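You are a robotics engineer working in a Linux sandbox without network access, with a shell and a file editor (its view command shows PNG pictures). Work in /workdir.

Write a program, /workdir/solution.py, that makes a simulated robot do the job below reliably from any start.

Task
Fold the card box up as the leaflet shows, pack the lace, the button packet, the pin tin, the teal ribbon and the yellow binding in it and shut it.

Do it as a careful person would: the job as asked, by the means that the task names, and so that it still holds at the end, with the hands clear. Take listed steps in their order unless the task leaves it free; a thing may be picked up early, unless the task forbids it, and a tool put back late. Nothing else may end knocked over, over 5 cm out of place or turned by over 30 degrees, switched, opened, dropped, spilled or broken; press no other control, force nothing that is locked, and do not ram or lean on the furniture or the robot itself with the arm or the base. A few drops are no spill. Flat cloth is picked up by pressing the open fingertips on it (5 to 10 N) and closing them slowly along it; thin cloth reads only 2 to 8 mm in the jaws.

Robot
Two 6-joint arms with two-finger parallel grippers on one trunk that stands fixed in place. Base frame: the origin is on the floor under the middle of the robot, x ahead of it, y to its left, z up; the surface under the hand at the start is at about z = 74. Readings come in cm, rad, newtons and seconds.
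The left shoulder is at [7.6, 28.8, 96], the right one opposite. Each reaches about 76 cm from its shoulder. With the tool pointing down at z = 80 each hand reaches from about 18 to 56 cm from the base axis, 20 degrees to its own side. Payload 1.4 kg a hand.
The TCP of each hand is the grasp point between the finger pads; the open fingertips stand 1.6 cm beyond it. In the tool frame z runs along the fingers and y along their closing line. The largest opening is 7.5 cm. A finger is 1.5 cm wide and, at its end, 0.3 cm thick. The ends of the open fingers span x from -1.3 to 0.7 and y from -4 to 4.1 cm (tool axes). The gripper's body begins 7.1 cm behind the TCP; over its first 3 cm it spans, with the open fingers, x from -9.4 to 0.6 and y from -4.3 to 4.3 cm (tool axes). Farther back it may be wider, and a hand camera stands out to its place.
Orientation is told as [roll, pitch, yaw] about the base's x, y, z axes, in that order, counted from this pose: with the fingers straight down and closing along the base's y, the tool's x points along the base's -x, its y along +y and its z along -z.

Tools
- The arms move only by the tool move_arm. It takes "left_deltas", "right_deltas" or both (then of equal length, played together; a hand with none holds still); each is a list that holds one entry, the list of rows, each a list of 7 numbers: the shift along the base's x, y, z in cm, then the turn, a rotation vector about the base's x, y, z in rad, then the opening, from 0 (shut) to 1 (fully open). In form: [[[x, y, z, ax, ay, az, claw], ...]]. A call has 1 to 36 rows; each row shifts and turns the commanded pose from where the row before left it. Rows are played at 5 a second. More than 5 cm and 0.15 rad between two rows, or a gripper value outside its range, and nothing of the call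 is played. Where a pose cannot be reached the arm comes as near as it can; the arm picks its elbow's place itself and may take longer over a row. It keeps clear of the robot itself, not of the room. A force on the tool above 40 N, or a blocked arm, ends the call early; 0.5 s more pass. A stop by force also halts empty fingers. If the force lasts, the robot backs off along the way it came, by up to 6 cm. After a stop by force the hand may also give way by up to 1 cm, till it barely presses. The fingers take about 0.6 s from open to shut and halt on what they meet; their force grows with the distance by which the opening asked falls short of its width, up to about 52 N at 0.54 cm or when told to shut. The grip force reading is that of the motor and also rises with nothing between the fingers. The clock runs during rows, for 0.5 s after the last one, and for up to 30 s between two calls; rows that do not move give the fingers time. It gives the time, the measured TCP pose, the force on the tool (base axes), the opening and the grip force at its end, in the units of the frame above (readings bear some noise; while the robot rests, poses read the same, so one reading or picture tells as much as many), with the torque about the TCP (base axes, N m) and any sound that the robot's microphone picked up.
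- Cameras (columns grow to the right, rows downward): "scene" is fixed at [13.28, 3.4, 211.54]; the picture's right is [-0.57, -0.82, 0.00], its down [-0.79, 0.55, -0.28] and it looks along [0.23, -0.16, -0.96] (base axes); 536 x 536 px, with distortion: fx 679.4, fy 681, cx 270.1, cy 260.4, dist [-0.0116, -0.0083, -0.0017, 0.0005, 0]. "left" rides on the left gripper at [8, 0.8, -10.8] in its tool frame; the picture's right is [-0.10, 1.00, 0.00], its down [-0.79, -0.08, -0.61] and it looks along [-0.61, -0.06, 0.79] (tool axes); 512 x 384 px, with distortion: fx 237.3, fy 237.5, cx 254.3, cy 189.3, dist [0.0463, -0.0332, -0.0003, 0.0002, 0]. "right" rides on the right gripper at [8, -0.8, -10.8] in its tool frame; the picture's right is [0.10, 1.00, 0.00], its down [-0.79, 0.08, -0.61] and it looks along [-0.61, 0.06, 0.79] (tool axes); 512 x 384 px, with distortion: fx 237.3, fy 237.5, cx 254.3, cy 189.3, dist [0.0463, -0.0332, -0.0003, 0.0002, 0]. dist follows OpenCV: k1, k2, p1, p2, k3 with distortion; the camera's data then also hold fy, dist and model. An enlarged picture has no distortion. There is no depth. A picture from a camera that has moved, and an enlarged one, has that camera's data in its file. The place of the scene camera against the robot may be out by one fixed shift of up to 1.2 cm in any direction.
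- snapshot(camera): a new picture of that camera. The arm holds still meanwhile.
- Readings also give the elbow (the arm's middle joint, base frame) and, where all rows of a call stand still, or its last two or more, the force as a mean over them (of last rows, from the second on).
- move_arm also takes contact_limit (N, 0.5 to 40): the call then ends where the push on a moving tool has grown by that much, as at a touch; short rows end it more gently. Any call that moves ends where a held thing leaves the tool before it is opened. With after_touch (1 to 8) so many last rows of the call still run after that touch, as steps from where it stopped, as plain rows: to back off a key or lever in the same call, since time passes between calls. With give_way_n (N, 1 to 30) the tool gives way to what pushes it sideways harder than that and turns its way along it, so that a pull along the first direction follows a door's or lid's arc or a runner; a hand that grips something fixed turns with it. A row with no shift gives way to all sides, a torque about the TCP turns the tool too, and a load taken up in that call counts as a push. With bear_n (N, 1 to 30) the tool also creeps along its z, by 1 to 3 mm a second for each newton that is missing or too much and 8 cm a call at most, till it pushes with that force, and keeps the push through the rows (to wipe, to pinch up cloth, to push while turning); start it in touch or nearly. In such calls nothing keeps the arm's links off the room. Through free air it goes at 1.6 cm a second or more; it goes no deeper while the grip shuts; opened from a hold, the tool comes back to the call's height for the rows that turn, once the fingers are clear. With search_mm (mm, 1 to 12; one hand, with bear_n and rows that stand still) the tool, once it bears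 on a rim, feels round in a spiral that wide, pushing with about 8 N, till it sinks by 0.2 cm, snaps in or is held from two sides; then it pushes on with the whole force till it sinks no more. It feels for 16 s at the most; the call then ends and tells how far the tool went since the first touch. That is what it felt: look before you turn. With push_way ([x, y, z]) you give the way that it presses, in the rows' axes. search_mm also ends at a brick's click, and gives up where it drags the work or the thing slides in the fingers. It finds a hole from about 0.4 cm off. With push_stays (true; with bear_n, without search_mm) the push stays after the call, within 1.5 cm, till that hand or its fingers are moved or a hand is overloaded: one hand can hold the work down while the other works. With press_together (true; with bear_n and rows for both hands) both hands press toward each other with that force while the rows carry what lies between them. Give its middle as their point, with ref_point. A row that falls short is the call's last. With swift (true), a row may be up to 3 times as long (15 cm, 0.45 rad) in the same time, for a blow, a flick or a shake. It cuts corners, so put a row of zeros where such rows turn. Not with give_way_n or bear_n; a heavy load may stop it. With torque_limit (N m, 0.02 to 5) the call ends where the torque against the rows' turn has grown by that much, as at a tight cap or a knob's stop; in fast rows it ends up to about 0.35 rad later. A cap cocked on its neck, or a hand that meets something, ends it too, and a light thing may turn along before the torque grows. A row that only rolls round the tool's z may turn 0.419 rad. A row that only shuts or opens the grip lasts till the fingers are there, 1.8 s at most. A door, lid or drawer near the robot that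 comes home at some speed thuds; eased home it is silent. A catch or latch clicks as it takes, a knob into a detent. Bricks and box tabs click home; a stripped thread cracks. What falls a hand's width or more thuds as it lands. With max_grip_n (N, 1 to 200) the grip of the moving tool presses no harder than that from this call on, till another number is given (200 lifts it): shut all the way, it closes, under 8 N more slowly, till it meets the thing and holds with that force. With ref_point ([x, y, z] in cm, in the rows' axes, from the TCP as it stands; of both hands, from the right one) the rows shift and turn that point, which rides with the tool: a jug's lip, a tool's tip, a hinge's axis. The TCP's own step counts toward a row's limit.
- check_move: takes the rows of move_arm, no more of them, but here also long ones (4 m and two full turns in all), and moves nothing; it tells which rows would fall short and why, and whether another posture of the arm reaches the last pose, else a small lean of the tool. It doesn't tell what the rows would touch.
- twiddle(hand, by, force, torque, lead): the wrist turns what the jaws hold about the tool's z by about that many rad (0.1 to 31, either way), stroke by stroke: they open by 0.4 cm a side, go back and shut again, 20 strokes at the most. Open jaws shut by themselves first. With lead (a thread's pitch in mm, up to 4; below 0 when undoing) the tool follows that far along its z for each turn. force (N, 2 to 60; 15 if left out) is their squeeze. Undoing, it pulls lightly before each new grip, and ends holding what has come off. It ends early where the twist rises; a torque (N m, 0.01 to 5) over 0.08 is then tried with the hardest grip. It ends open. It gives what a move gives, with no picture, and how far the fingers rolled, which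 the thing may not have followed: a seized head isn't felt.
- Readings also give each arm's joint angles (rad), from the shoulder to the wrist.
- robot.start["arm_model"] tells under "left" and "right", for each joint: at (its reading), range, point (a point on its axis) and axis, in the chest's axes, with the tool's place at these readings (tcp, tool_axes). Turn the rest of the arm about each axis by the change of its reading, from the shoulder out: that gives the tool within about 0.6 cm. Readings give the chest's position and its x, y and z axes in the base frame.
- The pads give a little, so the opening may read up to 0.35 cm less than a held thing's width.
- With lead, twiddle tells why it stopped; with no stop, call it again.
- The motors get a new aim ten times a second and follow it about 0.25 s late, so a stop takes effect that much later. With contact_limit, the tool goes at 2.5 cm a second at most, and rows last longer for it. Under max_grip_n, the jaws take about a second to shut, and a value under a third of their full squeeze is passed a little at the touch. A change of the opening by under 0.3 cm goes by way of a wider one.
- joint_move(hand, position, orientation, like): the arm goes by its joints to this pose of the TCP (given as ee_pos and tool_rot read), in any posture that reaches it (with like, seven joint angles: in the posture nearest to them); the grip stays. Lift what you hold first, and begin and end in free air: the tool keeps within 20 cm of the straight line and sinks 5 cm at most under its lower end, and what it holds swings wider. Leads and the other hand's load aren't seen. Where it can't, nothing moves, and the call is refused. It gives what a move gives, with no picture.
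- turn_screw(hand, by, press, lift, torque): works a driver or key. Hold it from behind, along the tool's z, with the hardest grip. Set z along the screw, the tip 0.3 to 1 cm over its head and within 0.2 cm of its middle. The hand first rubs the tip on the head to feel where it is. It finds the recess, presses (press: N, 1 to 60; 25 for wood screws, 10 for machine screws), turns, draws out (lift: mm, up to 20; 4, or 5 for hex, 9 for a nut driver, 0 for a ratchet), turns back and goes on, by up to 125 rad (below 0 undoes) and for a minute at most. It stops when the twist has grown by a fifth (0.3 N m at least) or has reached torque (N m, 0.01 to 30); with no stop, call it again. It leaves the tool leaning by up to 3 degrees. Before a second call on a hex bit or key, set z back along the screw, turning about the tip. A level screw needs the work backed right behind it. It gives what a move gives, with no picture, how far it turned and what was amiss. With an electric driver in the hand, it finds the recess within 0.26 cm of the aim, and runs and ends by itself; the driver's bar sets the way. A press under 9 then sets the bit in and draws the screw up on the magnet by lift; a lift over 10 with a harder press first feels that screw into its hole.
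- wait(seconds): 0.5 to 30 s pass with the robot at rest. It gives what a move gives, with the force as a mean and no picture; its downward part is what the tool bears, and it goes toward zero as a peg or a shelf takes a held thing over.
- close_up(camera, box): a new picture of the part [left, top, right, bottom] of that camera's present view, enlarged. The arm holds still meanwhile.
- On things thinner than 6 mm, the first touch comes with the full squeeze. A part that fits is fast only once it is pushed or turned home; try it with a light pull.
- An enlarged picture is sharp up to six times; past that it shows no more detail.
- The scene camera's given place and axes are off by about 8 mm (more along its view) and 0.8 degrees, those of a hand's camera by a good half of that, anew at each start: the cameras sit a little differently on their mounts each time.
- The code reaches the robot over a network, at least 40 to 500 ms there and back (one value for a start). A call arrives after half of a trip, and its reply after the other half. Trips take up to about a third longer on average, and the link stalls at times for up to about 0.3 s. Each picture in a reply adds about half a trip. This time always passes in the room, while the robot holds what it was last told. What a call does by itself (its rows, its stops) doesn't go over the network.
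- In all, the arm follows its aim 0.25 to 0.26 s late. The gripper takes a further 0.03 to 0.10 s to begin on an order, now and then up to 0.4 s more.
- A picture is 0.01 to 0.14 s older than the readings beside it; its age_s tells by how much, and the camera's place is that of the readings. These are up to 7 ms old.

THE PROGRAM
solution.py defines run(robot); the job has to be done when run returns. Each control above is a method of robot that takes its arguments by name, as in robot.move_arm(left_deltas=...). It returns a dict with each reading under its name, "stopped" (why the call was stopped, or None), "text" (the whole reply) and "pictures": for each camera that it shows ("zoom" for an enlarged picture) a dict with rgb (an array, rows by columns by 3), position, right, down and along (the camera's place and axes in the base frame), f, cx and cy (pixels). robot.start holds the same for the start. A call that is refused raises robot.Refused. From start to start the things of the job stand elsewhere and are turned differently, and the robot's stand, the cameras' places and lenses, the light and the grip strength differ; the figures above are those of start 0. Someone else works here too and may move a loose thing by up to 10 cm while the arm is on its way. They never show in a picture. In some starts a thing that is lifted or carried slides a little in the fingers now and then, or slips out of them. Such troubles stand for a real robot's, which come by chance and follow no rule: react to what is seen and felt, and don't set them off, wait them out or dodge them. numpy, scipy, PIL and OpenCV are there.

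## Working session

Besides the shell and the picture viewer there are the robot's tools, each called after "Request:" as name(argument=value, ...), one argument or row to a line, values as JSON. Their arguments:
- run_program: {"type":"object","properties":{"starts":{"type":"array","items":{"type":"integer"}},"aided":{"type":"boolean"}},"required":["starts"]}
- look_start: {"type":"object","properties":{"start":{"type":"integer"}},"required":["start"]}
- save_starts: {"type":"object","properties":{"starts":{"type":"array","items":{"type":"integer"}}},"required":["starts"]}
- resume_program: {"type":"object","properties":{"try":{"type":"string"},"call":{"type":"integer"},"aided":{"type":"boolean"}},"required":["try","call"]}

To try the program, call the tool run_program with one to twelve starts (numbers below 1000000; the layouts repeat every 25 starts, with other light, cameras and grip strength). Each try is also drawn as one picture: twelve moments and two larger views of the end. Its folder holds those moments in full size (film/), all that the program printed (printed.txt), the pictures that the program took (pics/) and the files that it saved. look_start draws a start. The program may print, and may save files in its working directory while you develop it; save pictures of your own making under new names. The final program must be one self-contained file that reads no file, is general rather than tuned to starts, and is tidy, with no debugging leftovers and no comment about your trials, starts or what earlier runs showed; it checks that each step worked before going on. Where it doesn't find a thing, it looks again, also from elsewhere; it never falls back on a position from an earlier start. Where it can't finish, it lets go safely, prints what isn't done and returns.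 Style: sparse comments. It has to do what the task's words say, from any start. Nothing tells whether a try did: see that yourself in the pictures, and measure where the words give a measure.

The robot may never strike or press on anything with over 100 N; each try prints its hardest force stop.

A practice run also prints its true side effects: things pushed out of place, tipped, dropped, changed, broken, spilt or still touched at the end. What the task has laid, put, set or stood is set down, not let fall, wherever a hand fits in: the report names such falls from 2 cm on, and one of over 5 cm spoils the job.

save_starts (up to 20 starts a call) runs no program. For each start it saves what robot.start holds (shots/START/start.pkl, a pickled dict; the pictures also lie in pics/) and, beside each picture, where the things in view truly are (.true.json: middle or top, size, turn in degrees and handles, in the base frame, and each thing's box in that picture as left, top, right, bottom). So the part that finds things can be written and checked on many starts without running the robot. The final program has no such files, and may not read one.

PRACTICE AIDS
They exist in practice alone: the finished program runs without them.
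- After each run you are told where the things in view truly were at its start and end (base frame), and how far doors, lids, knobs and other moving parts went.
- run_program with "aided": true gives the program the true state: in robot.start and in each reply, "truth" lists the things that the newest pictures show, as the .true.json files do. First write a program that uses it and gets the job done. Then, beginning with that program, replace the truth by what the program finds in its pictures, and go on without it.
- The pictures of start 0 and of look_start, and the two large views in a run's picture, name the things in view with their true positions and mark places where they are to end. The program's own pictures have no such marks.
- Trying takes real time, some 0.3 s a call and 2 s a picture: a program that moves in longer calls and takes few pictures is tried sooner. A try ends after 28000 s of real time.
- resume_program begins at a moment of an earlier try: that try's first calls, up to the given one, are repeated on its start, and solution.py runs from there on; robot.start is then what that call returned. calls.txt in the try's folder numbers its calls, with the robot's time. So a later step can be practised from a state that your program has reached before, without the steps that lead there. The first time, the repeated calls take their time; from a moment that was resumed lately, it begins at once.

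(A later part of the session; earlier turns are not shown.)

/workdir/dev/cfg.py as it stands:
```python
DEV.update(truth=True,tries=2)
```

```bash
cd /workdir && cat src/e_lid.py src/f_pack.py; cat dev/mk.sh dev/logs.sh dev/off.py dev/sheet.py
```

```text
class Flap:
    """A wing or the flap of the standing lid, taken between the fingers."""

    def __init__(self, box, name, back=0.0):
        _, hinge, out, _ = PANELS[name]
        R, t = box.changed({'back': -back}).frames()['lid']
        self.out, self.normal, self.up = R @ (*out, 0), R @ Z, R @ Y
        self.point = R @ (hinge[0], 28.25 if name == 'flap' else 25.2, 0) + t

    def axes(self, a):
        return self.out * cos(a) + self.normal * sin(a), self.normal * cos(a) - self.out * sin(a)

    def wing(self, a, tilt, w, r=2.9, lift=0.0):
        """From above, the camera on the side of the crease."""
        radial, _ = self.axes(a)
        z, x = -self.up * cos(tilt) - radial * sin(tilt), self.up * sin(tilt) - radial * cos(tilt)
        return Pose.placing(1.6 * Z, self.point + r * radial + lift * self.up, np.c_[x, np.cross(z, x), z], w)

    def flap(self, a, tilt, w, side, along=0.0, r=1.3):
        radial, _ = self.axes(a)
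        axis = np.cross(self.up, self.normal)
        z, x = -radial * cos(tilt) - axis * sin(tilt), side * (radial * sin(tilt) - axis * cos(tilt))
        return Pose.placing(1.6 * Z, self.point + r * radial + along * axis, np.c_[x, np.cross(z, x), z], w)


class Lid(Hands):
    """Raises the back wall with the lid, folds the lid's wings and flap, and shuts the box."""

    def tray_pins(self):
        return self.pins([self.box.at(u, v, THICK) for u in (-3, 0, 3) for v in (-4.5, -2.5, 0)])

    def raise_back(self, name):
        rig, box = self.rig, self.box
        if box.angle[name] < 14:
            self.loosen(name, [(u, 10.9) for u in (-1.5, 0, 1.5)], SIDES, 52, 0, (-5.5, -4.5, -3.5))

        def behind(c, a):
            r, w = np.interp(a, [0, 15, 40, 70, 97, 120], [22.8, 22.3, 20.5, 19.5, 19, 17.5]), np.interp(a, [40, 90], [OPEN, 4])
            return c.pose(1, -r * cos(a), max(0.5, r * sin(a)), np.interp(a, [40, 95, 120], [-50, -35, -30]), w), c.tip(1, w), c.force(a, 0, 25 * (a > 10))
        creases = [Crease(box, name, along, camera, 0, 24.05) for along in (-3, 0, 3) for camera in (-1, 1)]
        arm, c, hold = self.pair([(0, rig.left, [behind(c, a) for a in (0, 40, 70, 97, 115)], c) for c in creases], self.tray_pins())
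        start = behind(c, 0)[0]
        self.set_up(arm, start.shifted(3.5 * c.out), hold)
        rig.go(arm, start.shifted(3.5 * c.out), start)
        rig.send(arm, [arm.pushing(*behind(c, a)) for a in (10, 20, 30, 40, 55, 70, 85, 97, 107, 115)], step=1.5, swing=0.08)
        trace(arm, c.tip(1, arm.width), 'raised')
        last = behind(c, 42)[0]
        rig.go(arm, *[behind(c, a)[0] for a in (100, 80, 65, 50)], last, last.shifted(-6 * last.R[:, 2]), step=2.5, swing=0.1)

    def twist(self, start, way, back, away):
        """Holds the tray with the right hand; the left one grips at the start, turns along the way, and lets go at the end of the way back."""
        rig = self.rig
        arm, _, hold = self.pair([(0, rig.left, [(pose, Z, 0 * Z) for pose in (start, *way[1::2])], None)], self.tray_pins())
        self.pin(rig.right, hold)
        rig.travel(arm, start.shifted(away[0]), rig.safe + 1)
        rig.go(arm, start)
        rig.settle(arm, start, 1)
        rig.send(arm, [arm.sent.opened(0)], hold=2, max_grip_n=200)
        trace(arm, 1.6 * Z, 'grip')
        if arm.width > 0.08:
            rig.go(arm, *way, step=1.0, swing=0.11)
            trace(arm, 1.6 * Z, 'twisted')
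            rig.go(arm, *back, step=1.2, swing=0.12)
        end = arm.sent
        rig.send(arm, [end.opened(3.5)], snap=True, hold=2)
        rig.send(arm, [end.opened(3.5).shifted(away[1])])

    def fold_wing(self, name):
        box, arm = self.box, self.rig.left
        flap, rise, far = Flap(box, name), 50 - box.angle['back'] - box.angle['lid'], name == 'far wing'
        rest = box.angle[name]

        def ease(a, tilt):
            return min(4, *(arm.slack(flap.wing(a, tilt, 5, lift=lift)) for lift in (0, 4))) - abs(a - rest) / 10 - abs(tilt - 10) / 30
        first, tilt = max(itertools.product(np.clip(rest + vec(0, 10, 20, 30, 40), 10, 90), (0, 10, 20, 30)), key=lambda k: ease(*k))

        def grip(a, w=0):
            raised = Flap(box, name, -np.interp(a, [first, 100, 150], [0, rise, rise - 8]))
            return raised.wing(a, np.interp(a, [max(40, first), 150], [tilt, 42 if far else 32]), w)
        way = [grip(a) for a in (45, 75, 105, 130, 145, 155, 163, 163 if far else 175) if a > first]
        self.twist(grip(first, 6), way, [grip(a) for a in (140, 110, 85)], (4 * flap.up, 6 * Flap(box, name, -rise).up))

    def fold_flap(self, name):
        box = self.box
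        lean, first = box.angle['back'] + box.angle['lid'] - 35, max(0, box.angle[name])

        def grip(a, w=0, r=1.3):
            return Flap(box, name, np.interp(a, [first + 20, 100], [0, lean])).flap(a, -30, w, 1, 0, r)
        self.twist(grip(first, 6), [grip(a) for a in (25, 50, 75, 100, 110) if a > first], [grip(85), grip(60)],
                   (grip(first, 0, 6).p - grip(first).p, grip(60, 0, 7).p - grip(60).p))

    def shut(self, name):
        """The left hand pushes the lid over while the right one stops the box; then the right one tucks the flap in."""
        rig, box, left, right = self.rig, self.box, self.rig.left, self.rig.right
        wide, start = 7.2, box.angle['back'] + box.angle['lid']

        def push(c, a, s=None, off=0.15):
            s, b = s or np.interp(a, [60, 75, 90, 110, 135], [13.5, 10, 7.5, 6.6, 6.2]), min(a, 90)
            pose = c.pose(-1, -4.8 * cos(b) - s * cos(a) - off * sin(a), 4.8 * sin(b) + s * sin(a) - off * cos(a),
                          np.interp(a, [90, 110, 135, 160], [-55, -50, -48, -38]), wide)
            return pose, c.tip(-1, wide), np.interp(a, [40, 90], [0, 24]) / s * (Z * cos(a) - c.out * sin(a))

        def corner(f, ajar, flap, r=2.9):
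            d, top = ajar - flap, vec(16.3 - 12.3 * cos(ajar), 4.95 + 12.3 * sin(ajar))
            across = top - (16.3 - 15.29 * cos(ajar) - r * cos(d) + 0.15 * sin(d), 4.8 + 15.29 * sin(ajar) + r * sin(d) + 0.15 * cos(d))
            force = np.interp(flap, [55, 110], [0, 13]) / r * (f.out * sin(d) - Z * cos(d)) - 1.5 * Z
            return f.pose(-1, *top, -bearing(across), norm(across)), f.tip(1, norm(across)), force

        def easiest(arm, crease, poses):
            options = [Crease(box, crease, 0, camera, lean, 1) for camera in (-1, 1) for lean in (-20, -10, 0, 10, 20)]
            return max(options, key=lambda c: min(map(arm.slack, poses(c))) - abs(c.lean) / 10)
        c = easiest(left, 'back', lambda c: [push(c, a)[0] for a in (start, 60, 90, 135, 160)])
        f = easiest(right, 'front', lambda f: [f.pose(0, -0.3, 3.3, -45, 0), corner(f, 30, 45)[0], corner(f, 10, 112)[0]])
        log('shut', c.camera, c.lean, f.camera, f.lean, [round(left.slack(push(c, a)[0]), 1) for a in (start, 60, 90, 135, 160)])
        stop, backstop = f.pose(0, -0.5, 3.3, -45, 0), c.pose(1, -0.2, 3.3, -50, wide)
        rig.travel(right, stop.shifted(f.out), TABLE + 8)
        rig.go(right, stop)
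        rig.settle(right, stop, 1)
        right.holding = True
        first = push(c, start, 13.5, 2.5)[0]
        rig.travel(left, first.shifted(6 * c.out), rig.safe)
        rig.go(left, first)
        rig.send(left, [left.pushing(*push(c, a)) for a in (start + 5, 60, 75, 90, 105, 115, 125, 135, 145, 152) if a > start], step=1.5, swing=0.08)
        trace(left, c.tip(-1, wide), 'pushed')
        top = corner(f, 31, 48)[0]
        rig.go(right, f.pose(0, -4, 4, -45, 0), f.pose(0, -5, 14, -35, 0), top.shifted(3 * Z), top, step=2.5)
        rig.go(left, backstop)
        rig.follow(right, [corner(f, 31, 60), corner(f, 31, 85)])
        rig.bear(left, backstop, c.tip(1, wide), -2.5 * c.out)
        rig.follow(right, [corner(f, *step) for step in ((31, 105), (29, 118), (24, 118), (19, 116), (15, 114), (11, 110, 2.4))])
        here = right.pose.opened(right.sent.w)
        rig.play({left: [left.order(backstop.shifted(0.3 * c.out))] * 2, right: [right.order(here), right.order(here.shifted(-4 * here.R[:, 2]))]}, step=1.0)
        trace(right, 1.6 * Z, 'off')
        self.press_lid(f)
        rig.go(left, left.pose.shifted(2 * c.out + 0.5 * Z).opened(wide))

    def press_lid(self, f):
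        rig, arm = self.rig, self.rig.right
        flush = f.pose(0, 3.3, 4.95, -5, 0)
        rig.go(arm, arm.pose.opened(0).shifted(3 * Z), flush.shifted(6 * Z), snap=True)
        rig.go(arm, flush, step=0.8)
        for _ in range(3):
            above = (arm.pose.p - flush.p)[2]
            trace(arm, f.tip(0, 0), 'flush')
            if above > 0.12:
                rig.send(arm, [arm.sent.shifted(-min(above, 0.6) * Z)], step=0.5)
        rig.let_up(arm, 4)


SLOTS = {'teal ribbon': (-5.35, -2.5), 'pin tin': (0, -2.5), 'yellow binding': (5.35, -2.5), 'lace': (-3.4, 3.8), 'button packet': (4.2, 3.8)}


def packed(item, box):
    u, v, _ = box.local(item.points()).T
    return np.abs(u).max() < 8.6 and -7.0 < v.min() and v.max() < 8.3


class Packer(Hands):
    """Moves the items: out of the way, within reach, or into the box."""

    def pinch(self, p, side, lean, w=0.0):
        """The hand with its pads round this point of the table."""
        R = attitude(side, side, lean)
        return Pose(vec(*(p - finger_section(R, 0.7).mean(0))[:2], p[2] + 0.2 - (R @ lowest(R))[2]), R, w)

    def room(self, pose, name):
        points = np.vstack([hand_points(pose), pose.at((8.1, 0, -11.9)) - 2 * Z])
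        return min([self.box.clearance(points)] + [item.distance(points) for item in self.place.items.values() if item.name != name])

    def grasp(self, item, leans):
        """The best way to take the item: arm, camera side, lean, the width between the pads and the opening."""
        options = []
        for arm, lean in itertools.product(self.rig.arms, leans):
            home = bearing(arm.foot - item.p)
            turns = np.arange(-90, 91, 22.5) + home - item.yaw if item.round else (0, 180) if item.size[0] > 6.5 else (0, 90, 180, 270)
            for t, spare in itertools.product(turns, (2.4, 1.2)):
                width = item.size[t % 180 == 0]
                pose = self.pinch(item.p, item.yaw + t, lean, min(OPEN, width + spare))
                slack = min(arm.slack(pose), arm.slack(pose.shifted(5 * Z)))
                if slack > 1:
                    merit = min(slack, 3) + 4 * min(self.room(pose, item.name), 0.8) + spare - lean / 8 - width - abs(wrap(item.yaw + t - home)) / 90
                    options.append((merit - max(0, arm.sign * item.p[1]) / 5, arm, item.yaw + t, lean, width, pose.w))
        return max(options, key=lambda o: o[0])[1:] if options else None

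    def sight(self, arm, item, over):
        """Looks at the item from the pose over it; None if it isn't there."""
        self.rig.travel(arm, over, self.height(arm.pose.p, over.p, 5))
        found = find_item([self.place.eyes.view(arm.name)], item.name, norm(PLAN - item.p, axis=2) < 14)
        seen(self.place, found)
        if found:
            self.place.items[item.name] = found
        return found

    def height(self, a, b, margin):
        """How high the fingertips must go to pass over the box between these points."""
        corners, line = self.box.corners(), np.linspace(a, b, 15)
        near = norm(corners[:, None, :2] - line[:, :2], axis=2).min(1) < 10 + margin
        return max([TABLE + 2.3, *corners[near, 2]]) + margin / 2

    def pick(self, item, leans):
        """Takes the item and lifts it a little; gives the arm and the lean."""
        rig = self.rig
        for _ in range(3):
            if not (grasp := self.grasp(item, leans)):
                return None
            arm, side, lean, width, w = grasp
            before, item = item, self.sight(arm, item, self.pinch(item.p, side, lean, OPEN).shifted(6.5 * Z))
            if item is None:
                return None
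            swing = 0 if item.round else wrap(item.yaw - before.yaw, 180)
            pose = self.pinch(item.p + THICK * Z * (self.box.clearance(item.p, above=0) < 0.3), side + swing, lean, w)
            if norm(item.p - before.p) < 2 and abs(swing) < 20 and arm.slack(pose) > 0.3:
                rig.go(arm, pose.shifted(3 * Z), step=2.5, snap=True)
                rig.settle(arm, pose.shifted(3 * Z), 1)
                low = rig.touch(arm, pose.shifted(-0.2 * Z), lowest(pose.R), 1.4)
                trace(arm, lowest(pose.R), 'low')
                if low.p[2] < pose.p[2] + 0.8:
                    pose = pose.shifted((low.p[2] + 0.15 - pose.p[2]) * Z)
                    rig.go(arm, pose.opened(0), snap=True, hold=3, max_grip_n=18)
                    log('  picked', item.name, '%.2f of %.1f, level %.2f' % (arm.width, width, low.at(lowest(pose.R))[2] - TABLE))
                    if abs(arm.width - width + 0.1) < 0.55 and rig.go(arm, pose.shifted(1.5 * Z).opened(0), step=1.0):
                        return arm, lean
                    rig.go(arm, pose, snap=True, hold=2)
                rig.let_up(arm, 5)
                return None

    def put(self, arm, pose, width):
        """Carries the held item to the pose and sets it down; False if it is lost on the way."""
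        rig = self.rig
        height = self.height(arm.pose.p, pose.p, 2)
        if gap(arm.bulk(pose), rig.other(arm).bulk(rig.other(arm).pose)) < 8:
            rig.park(rig.other(arm))
        over = pose.shifted((1.2 if self.box.clearance(pose.p) > 9.5 else 2.2) * Z)
        way = rig.route(arm, over, height, 2.5)
        if way and rig.go(arm, *way, step=2.8, swing=0.1) and arm.width > width - 0.7:
            rig.settle(arm, over, 1)
            rig.go(arm, pose.shifted(1.0 * Z), step=1.0)
        else:
            log('  lost or stopped', way is None, arm.width)
            pose = None
        if arm.width > width - 0.7:
            here = arm.pose.opened(0)
            pose = pose or here.shifted((TABLE + 0.2 - here.at(lowest(here.R))[2]) * Z)
            rig.go(arm, rig.touch(arm, pose, lowest(pose.R), 1.4))
            trace(arm, lowest(pose.R), 'put')
        rig.send(arm, [arm.sent.opened(max(1.0, arm.width + 0.95))], snap=True, hold=2)
        rig.let_up(arm, 6)

    def free_spot(self, arm, item, lean):
        """The hand's pose at the nearest free place for the item that the work does not need."""
        place, options = self.place, []
        views = [place.eyes.view('scene'), *place.views[1:]]
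        bare = sum(cv2.blur(view.plan(view.table * view.free), (15, 15)) for view in views)
        bare = bare / np.maximum(0.5, sum(cv2.blur(view.plan(view.free), (15, 15)) for view in views))
        for p in PLAN[::4, ::4][(within((max(place.edge + 7, 28), -56), (56, 54)) & (bare > 0.8))[::4, ::4]]:
            there = Item(item.name, p, bearing(arm.foot - p))
            if all(norm(other.p - p) > 9.5 for other in place.items.values() if other.name != item.name) and not in_the_way(there, place, 1.5):
                pose = self.pinch(p, there.yaw, lean)
                ease = min(arm.slack(pose), arm.slack(self.pinch(p, there.yaw, 15)), 4)
                if ease > 1.5:
                    options.append((3 * ease - norm(p - item.p), pose))
        if not options:
            raise Trouble('no free place for the ' + item.name)
        return max(options, key=lambda o: o[0])[1]

    def draw_near(self, item):
        """Presses two fingertips on an item that lies too far off to be gripped, and draws it toward the arm."""
        rig, arm = self.rig, min(self.rig.arms, key=lambda arm: norm(arm.foot - item.p))
        home = bearing(arm.foot - item.p)
        for lean in range(10, 51, 5):
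            R = attitude(home, home, lean)
            if arm.slack(Pose.placing(lowest(R), item.p + 1.5 * Z, R)) > 1:
                break
        if item := self.sight(arm, item, Pose.placing(lowest(R), item.p + 7 * Z + 4 * heading(home), R, OPEN)):
            pose = Pose.placing(lowest(R), item.p + Item.HEIGHT * Z + 0.7 * heading(home), R, 2.0)
            others = [other.p for other in self.place.items.values() if other.name != item.name]
            pulls = [d * heading(home + a) for d in (5, 9, 13) for a in (-40, -20, 0, 20, 40)]

            def merit(pull):
                line = np.linspace(item.p, item.p + pull, 5)[1:]
                room = min([self.box.clearance(line, above=0) - 5] + [norm(line - p, axis=1).min() - 7.5 for p in others])
                return 5 * min(room, 0.5) - max(44, norm((item.p + pull - arm.foot)[:2])) - norm(pull) / 10
            pull = max(pulls, key=merit)
            rig.go(arm, pose.shifted(2.5 * Z), snap=True)
            pose = rig.touch(arm, pose, lowest(R))
            rig.send(arm, [arm.pushing(pose.shifted(t * pull), lowest(R), 1.5 * t * unit(pull) - 4 * Z) for t in np.linspace(0, 1, 6)], step=1.0, swing=0.06)
            rig.let_up(arm, 5)
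            self.place.items[item.name] = Item(item.name, item.p + pull, item.yaw)

    def set_aside(self, name):
        item, leans = self.place.items[name], (15, 25, 35, 45)
        if not (grasp := self.grasp(item, leans)):
            return self.draw_near(item)
        pose = self.free_spot(grasp[0], item, grasp[2])
        if held := self.pick(item, leans[leans.index(grasp[2]):][:1]):
            arm = held[0]
            self.put(arm, pose if arm is grasp[0] else self.pinch(self.place.items[name].p, bearing(arm.pose.R[:, 0]), held[1]), arm.width)

    def pack(self, name):
        item, box = self.place.items[name], self.box
        if not self.grasp(item, (15, 25)):
            return self.set_aside(name)
        if held := self.pick(item, (15, 25)):
            self.put(held[0], self.pinch(box.at(*SLOTS[name], THICK), box.yaw + 180, held[1]), held[0].width)


def home_of(place, lid):
    """Where the box is best worked on: its near wall either overhangs the table's edge or lies well on the table."""
    if lid:
        return Box((39, -9), 11)
    return Box((min(38, place.edge + 11.5) if place.edge > 24.5 else max(38.5, place.edge + 16.3), -8), 0)


def in_the_way(item, place, margin=0.0):
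    """Whether the item lies where the blank slides or the fingers work."""
    box, points, goal = place.box, item.points(), home_of(place, False)
    way = [Box(box.origin + t * (goal.origin - box.origin), box.yaw + t * (goal.yaw - box.yaw)) for t in (0.2, 0.4, 0.6, 0.8)]
    return (min(b.clearance(points, above=0) for b in (goal, home_of(place, True))) < 5 + margin or
            min(b.clearance(points, above=0) for b in way) < 0.7 + margin or box.clearance(points, above=0) < 3 * margin - 0.1)
#!/bin/bash
cd /workdir; cat src/[a-y]_*.py src/z_dev.py "$@" > solution.py; python3 -m py_compile solution.py
#!/bin/bash
cd /workdir; for d in $(ls -d runs/* | sort -V | tail -$(( ${1:-1} > 12 ? 1 : ${1:-1} ))); do echo "#### $d"; cat $d/log.txt | grep -v "times; it has" | cut -c1-${W:-170}; grep -v '^$' $d/printed.txt | tail -${T:-3}; done
import glob,pickle,time
for f in sorted(glob.glob('/workdir/src/*.py')): exec(open(f).read())
def log(*a): print(*a)
class Fake:
    def __init__(s,n=14): s.start=pickle.load(open('/workdir/shots/%d/start.pkl'%n,'rb'))
def offline(run=None,base=0,n=14):
    rig=Rig(Fake(n)); box=None
    if run:
        S=pickle.load(open(glob.glob('/workdir/runs/%s*/state%d.pkl'%(run,base))[0],'rb'))
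        box=Box([0,0,74],0); vars(box).update(S['true'])
    return rig,box
import sys,glob,cv2,numpy as np,os
run=sorted(glob.glob('/workdir/runs/*'))[-1] if len(sys.argv)<2 or sys.argv[1]=='-' else glob.glob('/workdir/runs/%s*'%sys.argv[1])[0]
pat=sys.argv[2] if len(sys.argv)>2 else 'zoom'
cols=int(sys.argv[3]) if len(sys.argv)>3 else 4
sz=int(sys.argv[4]) if len(sys.argv)>4 else 400
f=[p for p in sorted(glob.glob(run+'/pics/*.png')) if any(k in os.path.basename(p) for k in pat.split(',')) and not os.path.basename(p).startswith('000')]
if len(sys.argv)>5: f=eval('f[%s]'%sys.argv[5])
ims=[]
for p in f:
    im=cv2.imread(p); k=sz/max(im.shape[:2]); im=cv2.resize(im,None,fx=k,fy=k,interpolation=cv2.INTER_AREA)
    o=np.zeros((sz,sz,3),np.uint8); o[:im.shape[0],:im.shape[1]]=im[:sz,:sz]
    cv2.putText(o,os.path.basename(p)[:-4],(3,14),0,.5,(0,255,255),1); ims.append(o)
while len(ims)%cols: ims.append(np.zeros((sz,sz,3),np.uint8))
cv2.imwrite('/tmp/a.png',np.vstack([np.hstack(ims[i:i+cols]) for i in range(0,len(ims),cols)]))
print(run,len(f))
```

```bash
cd /workdir && dev/mk.sh dev/cfg.py && echo ok
```

```text
ok
```

Request:
run_program(
  starts=[14,0,6,13,17,19],
  aided=true,
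)

```text
start 14: the program crashed; ended at 68 s after 35 calls; force stops 0; side effects: none; picture: runs/081_start14/film.png
truly, at the start (base frame, cm): card box middle [40.1, -4.6, 74.1], turned 10.0 degrees; lace middle [35.9, 34.5, 74.9], turned 166.0 degrees; card box inside top [40.1, -4.4, 74.3], turned 10.0 degrees; button packet middle [62.3, 33.9, 74.9], turned -16.0 degrees; pin tin middle [60.5, -25.9, 74.9], turned -12.0 degrees; teal ribbon middle [42.0, -30.7, 74.9], turned 151.0 degrees; yellow binding middle [49.5, -43.3, 74.9], turned 73.0 degrees; card box left back ear middle [26.9, 3.7, 74.1], turned to 0.0 degrees (shut 90.0, open 0.0); card box left lid wing middle [26.0, 14.1, 74.1], turned to 0.0 degrees (shut 90.0, open 0.0); card box back wall middle [38.2, 5.8, 74.1], turned to -0.0 degrees (shut 90.0, open 0.0); card box left side middle [28.7, -6.6, 74.1], turned to 0.0 degrees (shut 90.0, open 0.0); card box lid middle [36.4, 15.7, 74.1], turned to 0.0 degrees (shut 90.0, open 0.0); card box left front ear middle [30.6, -17.2, 74.1], turned to -0.0 degrees (shut 90.0, open 0.0); card box front wall middle [42.0, -15.0, 74.1], turned to -0.0 degrees (shut 90.0, open 0.0); card box wall top middle [42.5, -17.7, 74.1], turned to -0.0 degrees (shut 90.0, open 0.0); card box lid flap middle [34.7, 25.2, 74.1], turned to 0.0 degrees (shut 90.0, open 0.0)
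truly, at the end (base frame, cm): card box middle [40.1, -4.6, 74.1], turned 10.0 degrees; lace middle [35.9, 34.5, 74.9], turned 166.0 degrees; card box inside top [40.1, -4.4, 74.3], turned 10.0 degrees; button packet middle [62.3, 33.9, 74.9], turned -16.0 degrees; pin tin middle [60.5, -25.9, 74.9], turned -12.0 degrees; teal ribbon middle [42.0, -30.7, 74.9], turned 151.0 degrees; yellow binding middle [49.5, -43.3, 74.9], turned 73.0 degrees; card box lid flap middle [34.7, 25.2, 74.1], turned to 0.0 degrees (shut 90.0, open 0.0); card box inner wall middle [42.9, -20.3, 74.1], turned to 0.0 degrees (shut 90.0, open 0.0); card box wall top middle [42.5, -17.7, 74.1], turned to -0.0 degrees (shut 90.0, open 0.0); card box right lid wing middle [46.8, 17.9, 74.1], turned to 0.0 degrees (shut 90.0, open 0.0); card box front wall middle [42.0, -15.0, 74.1], turned to -0.0 degrees (shut 90.0, open 0.0); card box left front ear middle [30.6, -17.2, 74.1], turned to -0.0 degrees (shut 90.0, open 0.0); card box lid middle [36.4, 15.7, 74.1], turned to 0.0 degrees (shut 90.0, open 0.0); card box right front ear middle [53.4, -13.1, 74.1], turned to -0.0 degrees (shut 90.0, open 0.0); card box left lid wing middle [26.0, 14.1, 74.1], turned to 0.0 degrees (shut 90.0, open 0.0)
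truly, parts that move: card box left back ear turns from 90 (shut) to 0 (open) degrees: 0 at the start, 0 to 0 on the way, 0 at the end; card box left lid wing turns from 90 (shut) to 0 (open) degrees: 0 at the start, 0 to 0 on the way, 0 at the end; card box back wall turns from 90 (shut) to 0 (open) degrees: -0 at the start, -0 to -0 on the way, -0 at the end; card box left side turns from 90 (shut) to 0 (open) degrees: 0 at the start, 0 to 0 on the way, 0 at the end; card box lid turns from 90 (shut) to 0 (open) degrees: 0 at the start, 0 to 0 on the way, 0 at the end; card box left front ear turns from 90 (shut) to 0 (open) degrees: -0 at the start, -0 to -0 on the way, -0 at the end; card box front wall turns from 90 (shut) to 0 (open) degrees: -0 at the start, -0 to -0 on the way, -0 at the end; card box wall top turns from 90 (shut) to 0 (open) degrees: -0 at the start, -0 to -0 on the way, -0 at the end
Traceback (most recent call last):
  File "solution.py", line 1750, in run
    prepare(place)
    ~~~~~~~^^^^^^^
  File "solution.py", line 1670, in prepare
    Packer(place).set_aside(crowding[0])
    ~~~~~~~~~~~~~~~~~~~~~~~^^^^^^^^^^^^^
  File "solution.py", line 1611, in set_aside
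    if not (grasp := self.grasp(item, leans)):
                     ~~~~~~~~~~^^^^^^^^^^^^^
  File "solution.py", line 1496, in grasp
    width = item.size[t % 180 == 0]
            ~~~~~~~~~^^^^^^^^^^^^^^
TypeError: tuple indices must be integers or slices, not numpy.bool

start 0: the program crashed; ended at 61 s after 35 calls; force stops 0; side effects: none; picture: runs/081_start0/film.png
truly, at the start (base frame, cm): card box middle [48.7, -11.3, 74.1], turned 39.0 degrees; lace middle [51.1, 27.0, 74.9], turned 42.0 degrees; card box inside top [48.6, -11.2, 74.3], turned 39.0 degrees; button packet middle [61.8, 9.2, 74.9], turned -35.0 degrees; pin tin middle [64.5, -29.8, 74.9], turned 90.0 degrees; teal ribbon middle [36.5, -30.5, 74.9], turned 99.0 degrees; yellow binding middle [51.0, -45.5, 74.9], turned -67.0 degrees; card box lid middle [35.8, 4.8, 74.1], turned to -0.0 degrees (shut 90.0, open 0.0); card box lid flap middle [29.8, 12.3, 74.1], turned to 0.0 degrees (shut 90.0, open 0.0); card box left lid wing middle [27.4, -1.6, 74.1], turned to 0.0 degrees (shut 90.0, open 0.0); card box right lid wing middle [43.8, 11.6, 74.1], turned to 0.0 degrees (shut 90.0, open 0.0); card box left side middle [39.6, -18.6, 74.1], turned to 0.0 degrees (shut 90.0, open 0.0); card box back wall middle [42.1, -3.1, 74.1], turned to -0.0 degrees (shut 90.0, open 0.0); card box left back ear middle [33.1, -10.3, 74.1], turned to 0.0 degrees (shut 90.0, open 0.0); card box left front ear middle [46.4, -26.9, 74.1], turned to -0.0 degrees (shut 90.0, open 0.0); card box right back ear middle [51.1, 4.1, 74.1], turned to 0.0 degrees (shut 90.0, open 0.0)
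truly, at the end (base frame, cm): card box middle [48.7, -11.3, 74.1], turned 39.0 degrees; lace middle [51.1, 27.0, 74.9], turned 42.0 degrees; card box inside top [48.6, -11.2, 74.3], turned 39.0 degrees; button packet middle [61.8, 9.2, 74.9], turned -35.0 degrees; pin tin middle [64.5, -29.8, 74.9], turned 90.0 degrees; teal ribbon middle [36.5, -30.5, 74.9], turned 99.0 degrees; yellow binding middle [51.0, -45.5, 74.9], turned -67.0 degrees; card box left front ear middle [46.4, -26.9, 74.1], turned to -0.0 degrees (shut 90.0, open 0.0); card box left side middle [39.6, -18.6, 74.1], turned to 0.0 degrees (shut 90.0, open 0.0); card box inner wall middle [58.7, -23.8, 74.1], turned to 0.0 degrees (shut 90.0, open 0.0); card box wall top middle [57.0, -21.7, 74.1], turned to -0.0 degrees (shut 90.0, open 0.0); card box front wall middle [55.3, -19.6, 74.1], turned to -0.0 degrees (shut 90.0, open 0.0); card box right lid wing middle [43.8, 11.6, 74.1], turned to 0.0 degrees (shut 90.0, open 0.0); card box lid flap middle [29.8, 12.3, 74.1], turned to 0.0 degrees (shut 90.0, open 0.0); card box left back ear middle [33.1, -10.3, 74.1], turned to 0.0 degrees (shut 90.0, open 0.0)
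truly, parts that move: card box lid turns from 90 (shut) to 0 (open) degrees: -0 at the start, -0 to -0 on the way, -0 at the end; card box lid flap turns from 90 (shut) to 0 (open) degrees: 0 at the start, 0 to 0 on the way, 0 at the end; card box left lid wing turns from 90 (shut) to 0 (open) degrees: 0 at the start, 0 to 0 on the way, 0 at the end; card box right lid wing turns from 90 (shut) to 0 (open) degrees: 0 at the start, 0 to 0 on the way, 0 at the end; card box left side turns from 90 (shut) to 0 (open) degrees: 0 at the start, 0 to 0 on the way, 0 at the end; card box back wall turns from 90 (shut) to 0 (open) degrees: -0 at the start, -0 to -0 on the way, -0 at the end; card box left back ear turns from 90 (shut) to 0 (open) degrees: 0 at the start, 0 to 0 on the way, 0 at the end; card box left front ear turns from 90 (shut) to 0 (open) degrees: -0 at the start, -0 to -0 on the way, -0 at the end
Traceback (most recent call last):
  File "solution.py", line 1750, in run
    prepare(place)
    ~~~~~~~^^^^^^^
  File "solution.py", line 1670, in prepare
    Packer(place).set_aside(crowding[0])
    ~~~~~~~~~~~~~~~~~~~~~~~^^^^^^^^^^^^^
  File "solution.py", line 1611, in set_aside
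    if not (grasp := self.grasp(item, leans)):
                     ~~~~~~~~~~^^^^^^^^^^^^^
  File "solution.py", line 1496, in grasp
    width = item.size[t % 180 == 0]
            ~~~~~~~~~^^^^^^^^^^^^^^
TypeError: tuple indices must be integers or slices, not numpy.bool

start 6: the program ran to its end; ended at 879 s after 373 calls; force stops 0; side effects: none; picture: runs/081_start6/film.png
truly, at the start (base frame, cm): card box middle [49.2, -11.8, 74.1], turned 12.0 degrees; lace middle [51.3, 34.4, 74.9], turned -86.0 degrees; card box inside top [49.1, -11.7, 74.3], turned 12.0 degrees; button packet middle [71.0, 32.6, 74.9], turned -90.0 degrees; pin tin middle [39.0, -35.6, 74.9], turned 112.0 degrees; teal ribbon middle [61.4, -42.0, 74.9], turned 150.0 degrees; yellow binding middle [65.0, -32.3, 74.9], turned -24.0 degrees; card box left side middle [37.9, -14.2, 74.1], turned to 0.0 degrees (shut 90.0, open 0.0); card box left back ear middle [35.7, -3.9, 74.1], turned to 0.0 degrees (shut 90.0, open 0.0); card box left front ear middle [40.1, -24.7, 74.1], turned to -0.0 degrees (shut 90.0, open 0.0); card box left lid wing middle [34.5, 6.5, 74.1], turned to 0.0 degrees (shut 90.0, open 0.0); card box back wall middle [47.0, -1.5, 74.1], turned to -0.0 degrees (shut 90.0, open 0.0); card box front wall middle [51.4, -22.2, 74.1], turned to -0.0 degrees (shut 90.0, open 0.0); card box wall top middle [51.9, -24.9, 74.1], turned to -0.0 degrees (shut 90.0, open 0.0); card box inner wall middle [52.5, -27.5, 74.1], turned to 0.0 degrees (shut 90.0, open 0.0); card box lid flap middle [42.9, 17.7, 74.1], turned to 0.0 degrees (shut 90.0, open 0.0)
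truly, at the end (base frame, cm): card box middle [32.2, -24.9, 74.1], turned -81.0 degrees; lace middle [51.3, 34.4, 74.9], turned -86.0 degrees; card box inside top [32.4, -24.9, 74.3], turned -81.0 degrees; button packet middle [71.0, 32.6, 74.9], turned -90.0 degrees; pin tin middle [39.1, -36.0, 74.9], turned 108.0 degrees; teal ribbon middle [61.4, -42.0, 74.9], turned 150.0 degrees; yellow binding middle [65.0, -32.3, 74.9], turned -24.0 degrees; card box right front ear middle [25.3, -33.0, 77.2], turned to 84.5 degrees (shut 90.0, open 0.0); card box inner wall middle [19.0, -26.9, 79.9], turned to 1.2 degrees (shut 90.0, open 0.0); card box wall top middle [20.7, -26.6, 77.9], turned to 1.2 degrees (shut 90.0, open 0.0); card box right side middle [33.7, -34.6, 76.5], turned to 74.8 degrees (shut 90.0, open 0.0); card box front wall middle [22.5, -26.3, 75.9], turned to 47.2 degrees (shut 90.0, open 0.0); card box right back ear middle [41.3, -30.8, 77.2], turned to 84.3 degrees (shut 90.0, open 0.0); card box left front ear middle [23.3, -19.7, 76.8], turned to 84.7 degrees (shut 90.0, open 0.0); card box left side middle [30.8, -15.6, 76.5], turned to 84.8 degrees (shut 90.0, open 0.0); card box left back ear middle [39.4, -17.0, 76.8], turned to 81.3 degrees (shut 90.0, open 0.0)
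truly, parts that move: card box left side turns from 90 (shut) to 0 (open) degrees: 0 at the start, -0.7 to 151.6 on the way, 84.8 at the end; card box left back ear turns from 90 (shut) to 0 (open) degrees: 0 at the start, -46.6 to 164.1 on the way, 81.3 at the end; card box left front ear turns from 90 (shut) to 0 (open) degrees: -0 at the start, -42.5 to 158.9 on the way, 84.7 at the end; card box left lid wing turns from 90 (shut) to 0 (open) degrees: 0 at the start, 0 to 0.5 on the way, 0.3 at the end; card box back wall turns from 90 (shut) to 0 (open) degrees: -0 at the start, -1.5 to 9.3 on the way, -0.6 at the end; card box front wall turns from 90 (shut) to 0 (open) degrees: -0 at the start, -0 to 90.5 on the way, 47.2 at the end; card box wall top turns from 90 (shut) to 0 (open) degrees: -0 at the start, -0 to 8.4 on the way, 1.2 at the end; card box inner wall turns from 90 (shut) to 0 (open) degrees: 0 at the start, 0 to 7.2 on the way, 1.2 at the end
Not done: the left hand cannot get where it is needed

start 13: the program crashed; ended at 39 s after 23 calls; force stops 0; side effects: none; picture: runs/081_start13/film.png
truly, at the start (base frame, cm): card box middle [47.3, -4.8, 74.1], turned -23.0 degrees; lace middle [52.2, 38.5, 74.9], turned 70.0 degrees; card box inside top [47.4, -4.7, 74.3], turned -23.0 degrees; button packet middle [40.4, 28.5, 74.9], turned -7.0 degrees; pin tin middle [57.5, -28.9, 74.9], turned -21.0 degrees; teal ribbon middle [36.6, -44.4, 74.9], turned 10.0 degrees; yellow binding middle [56.0, -39.7, 74.9], turned 148.0 degrees; card box left side middle [36.6, -0.4, 74.1], turned to 0.0 degrees (shut 90.0, open 0.0); card box left back ear middle [40.7, 9.3, 74.1], turned to 0.0 degrees (shut 90.0, open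 0.0); card box left front ear middle [32.5, -10.3, 74.1], turned to -0.0 degrees (shut 90.0, open 0.0); card box left lid wing middle [45.6, 18.5, 74.1], turned to 0.0 degrees (shut 90.0, open 0.0); card box back wall middle [51.3, 4.9, 74.1], turned to -0.0 degrees (shut 90.0, open 0.0); card box front wall middle [43.2, -14.6, 74.1], turned to -0.0 degrees (shut 90.0, open 0.0); card box wall top middle [42.2, -17.1, 74.1], turned to -0.0 degrees (shut 90.0, open 0.0); card box inner wall middle [41.2, -19.6, 74.1], turned to 0.0 degrees (shut 90.0, open 0.0); card box lid middle [55.2, 14.2, 74.1], turned to 0.0 degrees (shut 90.0, open 0.0)
truly, at the end (base frame, cm): card box middle [47.3, -4.8, 74.1], turned -23.0 degrees; lace middle [52.2, 38.5, 74.9], turned 70.0 degrees; card box inside top [47.4, -4.7, 74.3], turned -23.0 degrees; button packet middle [40.4, 28.5, 74.9], turned -7.0 degrees; pin tin middle [57.5, -28.9, 74.9], turned -21.0 degrees; teal ribbon middle [36.6, -44.4, 74.9], turned 10.0 degrees; yellow binding middle [56.0, -39.7, 74.9], turned 148.0 degrees; card box inner wall middle [41.2, -19.6, 74.1], turned to 0.0 degrees (shut 90.0, open 0.0); card box wall top middle [42.2, -17.1, 74.1], turned to -0.0 degrees (shut 90.0, open 0.0); card box front wall middle [43.2, -14.6, 74.1], turned to -0.0 degrees (shut 90.0, open 0.0); card box left front ear middle [32.5, -10.3, 74.1], turned to -0.0 degrees (shut 90.0, open 0.0); card box left back ear middle [40.7, 9.3, 74.1], turned to 0.0 degrees (shut 90.0, open 0.0); card box left lid wing middle [45.6, 18.5, 74.1], turned to 0.0 degrees (shut 90.0, open 0.0); card box right front ear middle [53.8, -19.2, 74.1], turned to -0.0 degrees (shut 90.0, open 0.0); card box left side middle [36.6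, -0.4, 74.1], turned to 0.0 degrees (shut 90.0, open 0.0); card box lid middle [55.2, 14.2, 74.1], turned to 0.0 degrees (shut 90.0, open 0.0)
truly, parts that move: card box left side turns from 90 (shut) to 0 (open) degrees: 0 at the start, 0 to 0 on the way, 0 at the end; card box left back ear turns from 90 (shut) to 0 (open) degrees: 0 at the start, 0 to 0 on the way, 0 at the end; card box left front ear turns from 90 (shut) to 0 (open) degrees: -0 at the start, -0 to -0 on the way, -0 at the end; card box left lid wing turns from 90 (shut) to 0 (open) degrees: 0 at the start, 0 to 0 on the way, 0 at the end; card box back wall turns from 90 (shut) to 0 (open) degrees: -0 at the start, -0 to -0 on the way, -0 at the end; card box front wall turns from 90 (shut) to 0 (open) degrees: -0 at the start, -0 to -0 on the way, -0 at the end; card box wall top turns from 90 (shut) to 0 (open) degrees: -0 at the start, -0 to -0 on the way, -0 at the end; card box inner wall turns from 90 (shut) to 0 (open) degrees: 0 at the start, 0 to 0 on the way, 0 at the end
Traceback (most recent call last):
  File "solution.py", line 1750, in run
    prepare(place)
    ~~~~~~~^^^^^^^
  File "solution.py", line 1670, in prepare
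    Packer(place).set_aside(crowding[0])
    ~~~~~~~~~~~~~~~~~~~~~~~^^^^^^^^^^^^^
  File "solution.py", line 1611, in set_aside
    if not (grasp := self.grasp(item, leans)):
                     ~~~~~~~~~~^^^^^^^^^^^^^
  File "solution.py", line 1496, in grasp
    width = item.size[t % 180 == 0]
            ~~~~~~~~~^^^^^^^^^^^^^^
TypeError: tuple indices must be integers or slices, not numpy.bool

start 17: the program crashed; ended at 83 s after 35 calls; force stops 0; side effects: none; picture: runs/081_start17/film.png
truly, at the start (base frame, cm): card box middle [33.5, -6.4, 74.1], turned 29.0 degrees; lace middle [33.7, 31.6, 74.9], turned 45.0 degrees; card box inside top [33.4, -6.2, 74.3], turned 29.0 degrees; button packet middle [23.2, 41.3, 74.9], turned 172.0 degrees; pin tin middle [34.5, -43.2, 74.9], turned 170.0 degrees; teal ribbon middle [50.7, -29.8, 74.9], turned 164.0 degrees; yellow binding middle [28.6, -35.2, 74.9], turned 50.0 degrees; card box back wall middle [28.4, 2.9, 74.1], turned to -0.0 degrees (shut 90.0, open 0.0); card box inner wall middle [41.1, -20.4, 74.1], turned to -0.0 degrees (shut 90.0, open 0.0); card box wall top middle [39.8, -18.1, 74.1], turned to -0.0 degrees (shut 90.0, open 0.0); card box lid middle [23.6, 11.7, 74.1], turned to -0.0 degrees (shut 90.0, open 0.0); card box front wall middle [38.5, -15.7, 74.1], turned to -0.0 degrees (shut 90.0, open 0.0); card box left front ear middle [28.5, -21.3, 74.1], turned to -0.0 degrees (shut 90.0, open 0.0); card box left back ear middle [18.3, -2.7, 74.1], turned to 0.0 degrees (shut 90.0, open 0.0); card box right back ear middle [38.5, 8.4, 74.1], turned to 0.0 degrees (shut 90.0, open 0.0); card box left lid wing middle [14.2, 6.9, 74.1], turned to 0.0 degrees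 (shut 90.0, open 0.0)
truly, at the end (base frame, cm): card box middle [33.5, -6.4, 74.1], turned 29.0 degrees; lace middle [33.7, 31.6, 74.9], turned 45.0 degrees; card box inside top [33.4, -6.2, 74.3], turned 29.0 degrees; button packet middle [23.2, 41.3, 74.9], turned 172.0 degrees; pin tin middle [34.5, -43.2, 74.9], turned 170.0 degrees; teal ribbon middle [50.7, -29.8, 74.9], turned 164.0 degrees; yellow binding middle [28.6, -35.2, 74.9], turned 50.0 degrees; card box inner wall middle [41.1, -20.4, 74.1], turned to -0.0 degrees (shut 90.0, open 0.0); card box wall top middle [39.8, -18.1, 74.1], turned to -0.0 degrees (shut 90.0, open 0.0); card box left front ear middle [28.5, -21.3, 74.1], turned to -0.0 degrees (shut 90.0, open 0.0); card box right lid wing middle [32.7, 17.1, 74.1], turned to 0.0 degrees (shut 90.0, open 0.0); card box front wall middle [38.5, -15.7, 74.1], turned to -0.0 degrees (shut 90.0, open 0.0); card box lid flap middle [19.0, 20.2, 74.1], turned to 0.0 degrees (shut 90.0, open 0.0); card box right front ear middle [48.8, -10.3, 74.1], turned to -0.0 degrees (shut 90.0, open 0.0)
truly, parts that move: card box back wall turns from 90 (shut) to 0 (open) degrees: -0 at the start, -0 to -0 on the way, -0 at the end; card box inner wall turns from 90 (shut) to 0 (open) degrees: -0 at the start, -0 to -0 on the way, -0 at the end; card box wall top turns from 90 (shut) to 0 (open) degrees: -0 at the start, -0 to -0 on the way, -0 at the end; card box lid turns from 90 (shut) to 0 (open) degrees: -0 at the start, -0 to -0 on the way, -0 at the end; card box front wall turns from 90 (shut) to 0 (open) degrees: -0 at the start, -0 to -0 on the way, -0 at the end; card box left front ear turns from 90 (shut) to 0 (open) degrees: -0 at the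 start, -0 to -0 on the way, -0 at the end; card box left back ear turns from 90 (shut) to 0 (open) degrees: 0 at the start, 0 to 0 on the way, 0 at the end; card box right back ear turns from 90 (shut) to 0 (open) degrees: 0 at the start, 0 to 0 on the way, 0 at the end
Traceback (most recent call last):
  File "solution.py", line 1750, in run
    prepare(place)
    ~~~~~~~^^^^^^^
  File "solution.py", line 1670, in prepare
    Packer(place).set_aside(crowding[0])
    ~~~~~~~~~~~~~~~~~~~~~~~^^^^^^^^^^^^^
  File "solution.py", line 1611, in set_aside
    if not (grasp := self.grasp(item, leans)):
                     ~~~~~~~~~~^^^^^^^^^^^^^
  File "solution.py", line 1496, in grasp
    width = item.size[t % 180 == 0]
            ~~~~~~~~~^^^^^^^^^^^^^^
TypeError: tuple indices must be integers or slices, not numpy.bool

start 19: the program ran to its end; ended at 645 s after 312 calls; force stops 0; side effects: none; picture: runs/081_start19/film.png
truly, at the start (base frame, cm): card box middle [52.6, -19.3, 74.1], turned -19.0 degrees; lace middle [52.9, 23.4, 74.9], turned 62.0 degrees; card box inside top [52.7, -19.2, 74.3], turned -19.0 degrees; button packet middle [68.8, 23.3, 74.9], turned 103.0 degrees; pin tin middle [71.1, -26.8, 74.9], turned 170.0 degrees; teal ribbon middle [39.3, -40.9, 74.9], turned 177.0 degrees; yellow binding middle [64.1, -45.7, 74.9], turned -142.0 degrees; card box inner wall middle [47.5, -34.5, 74.1], turned to 0.0 degrees (shut 90.0, open 0.0); card box wall top middle [48.4, -32.0, 74.1], turned to -0.0 degrees (shut 90.0, open 0.0); card box left front ear middle [38.3, -25.8, 74.1], turned to -0.0 degrees (shut 90.0, open 0.0); card box front wall middle [49.3, -29.4, 74.1], turned to -0.0 degrees (shut 90.0, open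 0.0)
truly, at the end (base frame, cm): card box middle [37.8, -7.2, 74.2], turned -3.0 degrees; lace middle [53.3, 33.7, 74.9], turned 1.0 degrees; card box inside top [37.8, -7.0, 74.3], turned -3.0 degrees; button packet middle [68.8, 23.3, 74.9], turned 103.0 degrees; pin tin middle [71.1, -26.8, 74.9], turned 170.0 degrees; teal ribbon middle [39.3, -40.9, 74.9], turned 177.0 degrees; yellow binding middle [64.1, -45.7, 74.9], turned -142.0 degrees; card box inner wall middle [36.9, -23.2, 74.2], turned to -0.0 degrees (shut 90.0, open 0.0); card box wall top middle [37.1, -20.5, 74.2], turned to -0.0 degrees (shut 90.0, open 0.0); card box front wall middle [37.2, -17.7, 74.2], turned to 0.0 degrees (shut 90.0, open 0.0); card box right front ear middle [47.2, -18.4, 76.4], turned to -0.8 degrees (shut 90.0, open 0.0); card box left lid wing middle [28.3, 14.3, 74.2], turned to 0.1 degrees (shut 90.0, open 0.0); card box left front ear middle [25.7, -17.3, 74.1], turned to -0.0 degrees (shut 90.0, open 0.0); card box lid middle [38.9, 13.4, 74.1], turned to 0.0 degrees (shut 90.0, open 0.0); card box lid flap middle [39.4, 23.0, 74.2], turned to 0.2 degrees (shut 90.0, open 0.0); card box right side middle [47.8, -7.7, 76.4], turned to 69.4 degrees (shut 90.0, open 0.0)
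truly, parts that move: card box inner wall turns from 90 (shut) to 0 (open) degrees: 0 at the start, 0 to 0 on the way, -0 at the end; card box wall top turns from 90 (shut) to 0 (open) degrees: -0 at the start, -0 to -0 on the way, -0 at the end; card box left front ear turns from 90 (shut) to 0 (open) degrees: -0 at the start, -0 to -0 on the way, -0 at the end; card box front wall turns from 90 (shut) to 0 (open) degrees: -0 at the start, -0 to 0.6 on the way, 0 at the end; card box right front ear turns from 90 (shut) to 0 (open) degrees: -0 at the start, -0.9 to -0 on the way, -0.8 at the end; card box left side turns from 90 (shut) to 0 (open) degrees: 0 at the start, -0.8 to 13.7 on the way, -0.4 at the end; card box right side turns from 90 (shut) to 0 (open) degrees: 0 at the start, 0 to 134.7 on the way, 69.4 at the end; card box left back ear turns from 90 (shut) to 0 (open) degrees: 0 at the start, 0 to 0.1 on the way, 0 at the end
Not done: wall near wall does not succeed
```

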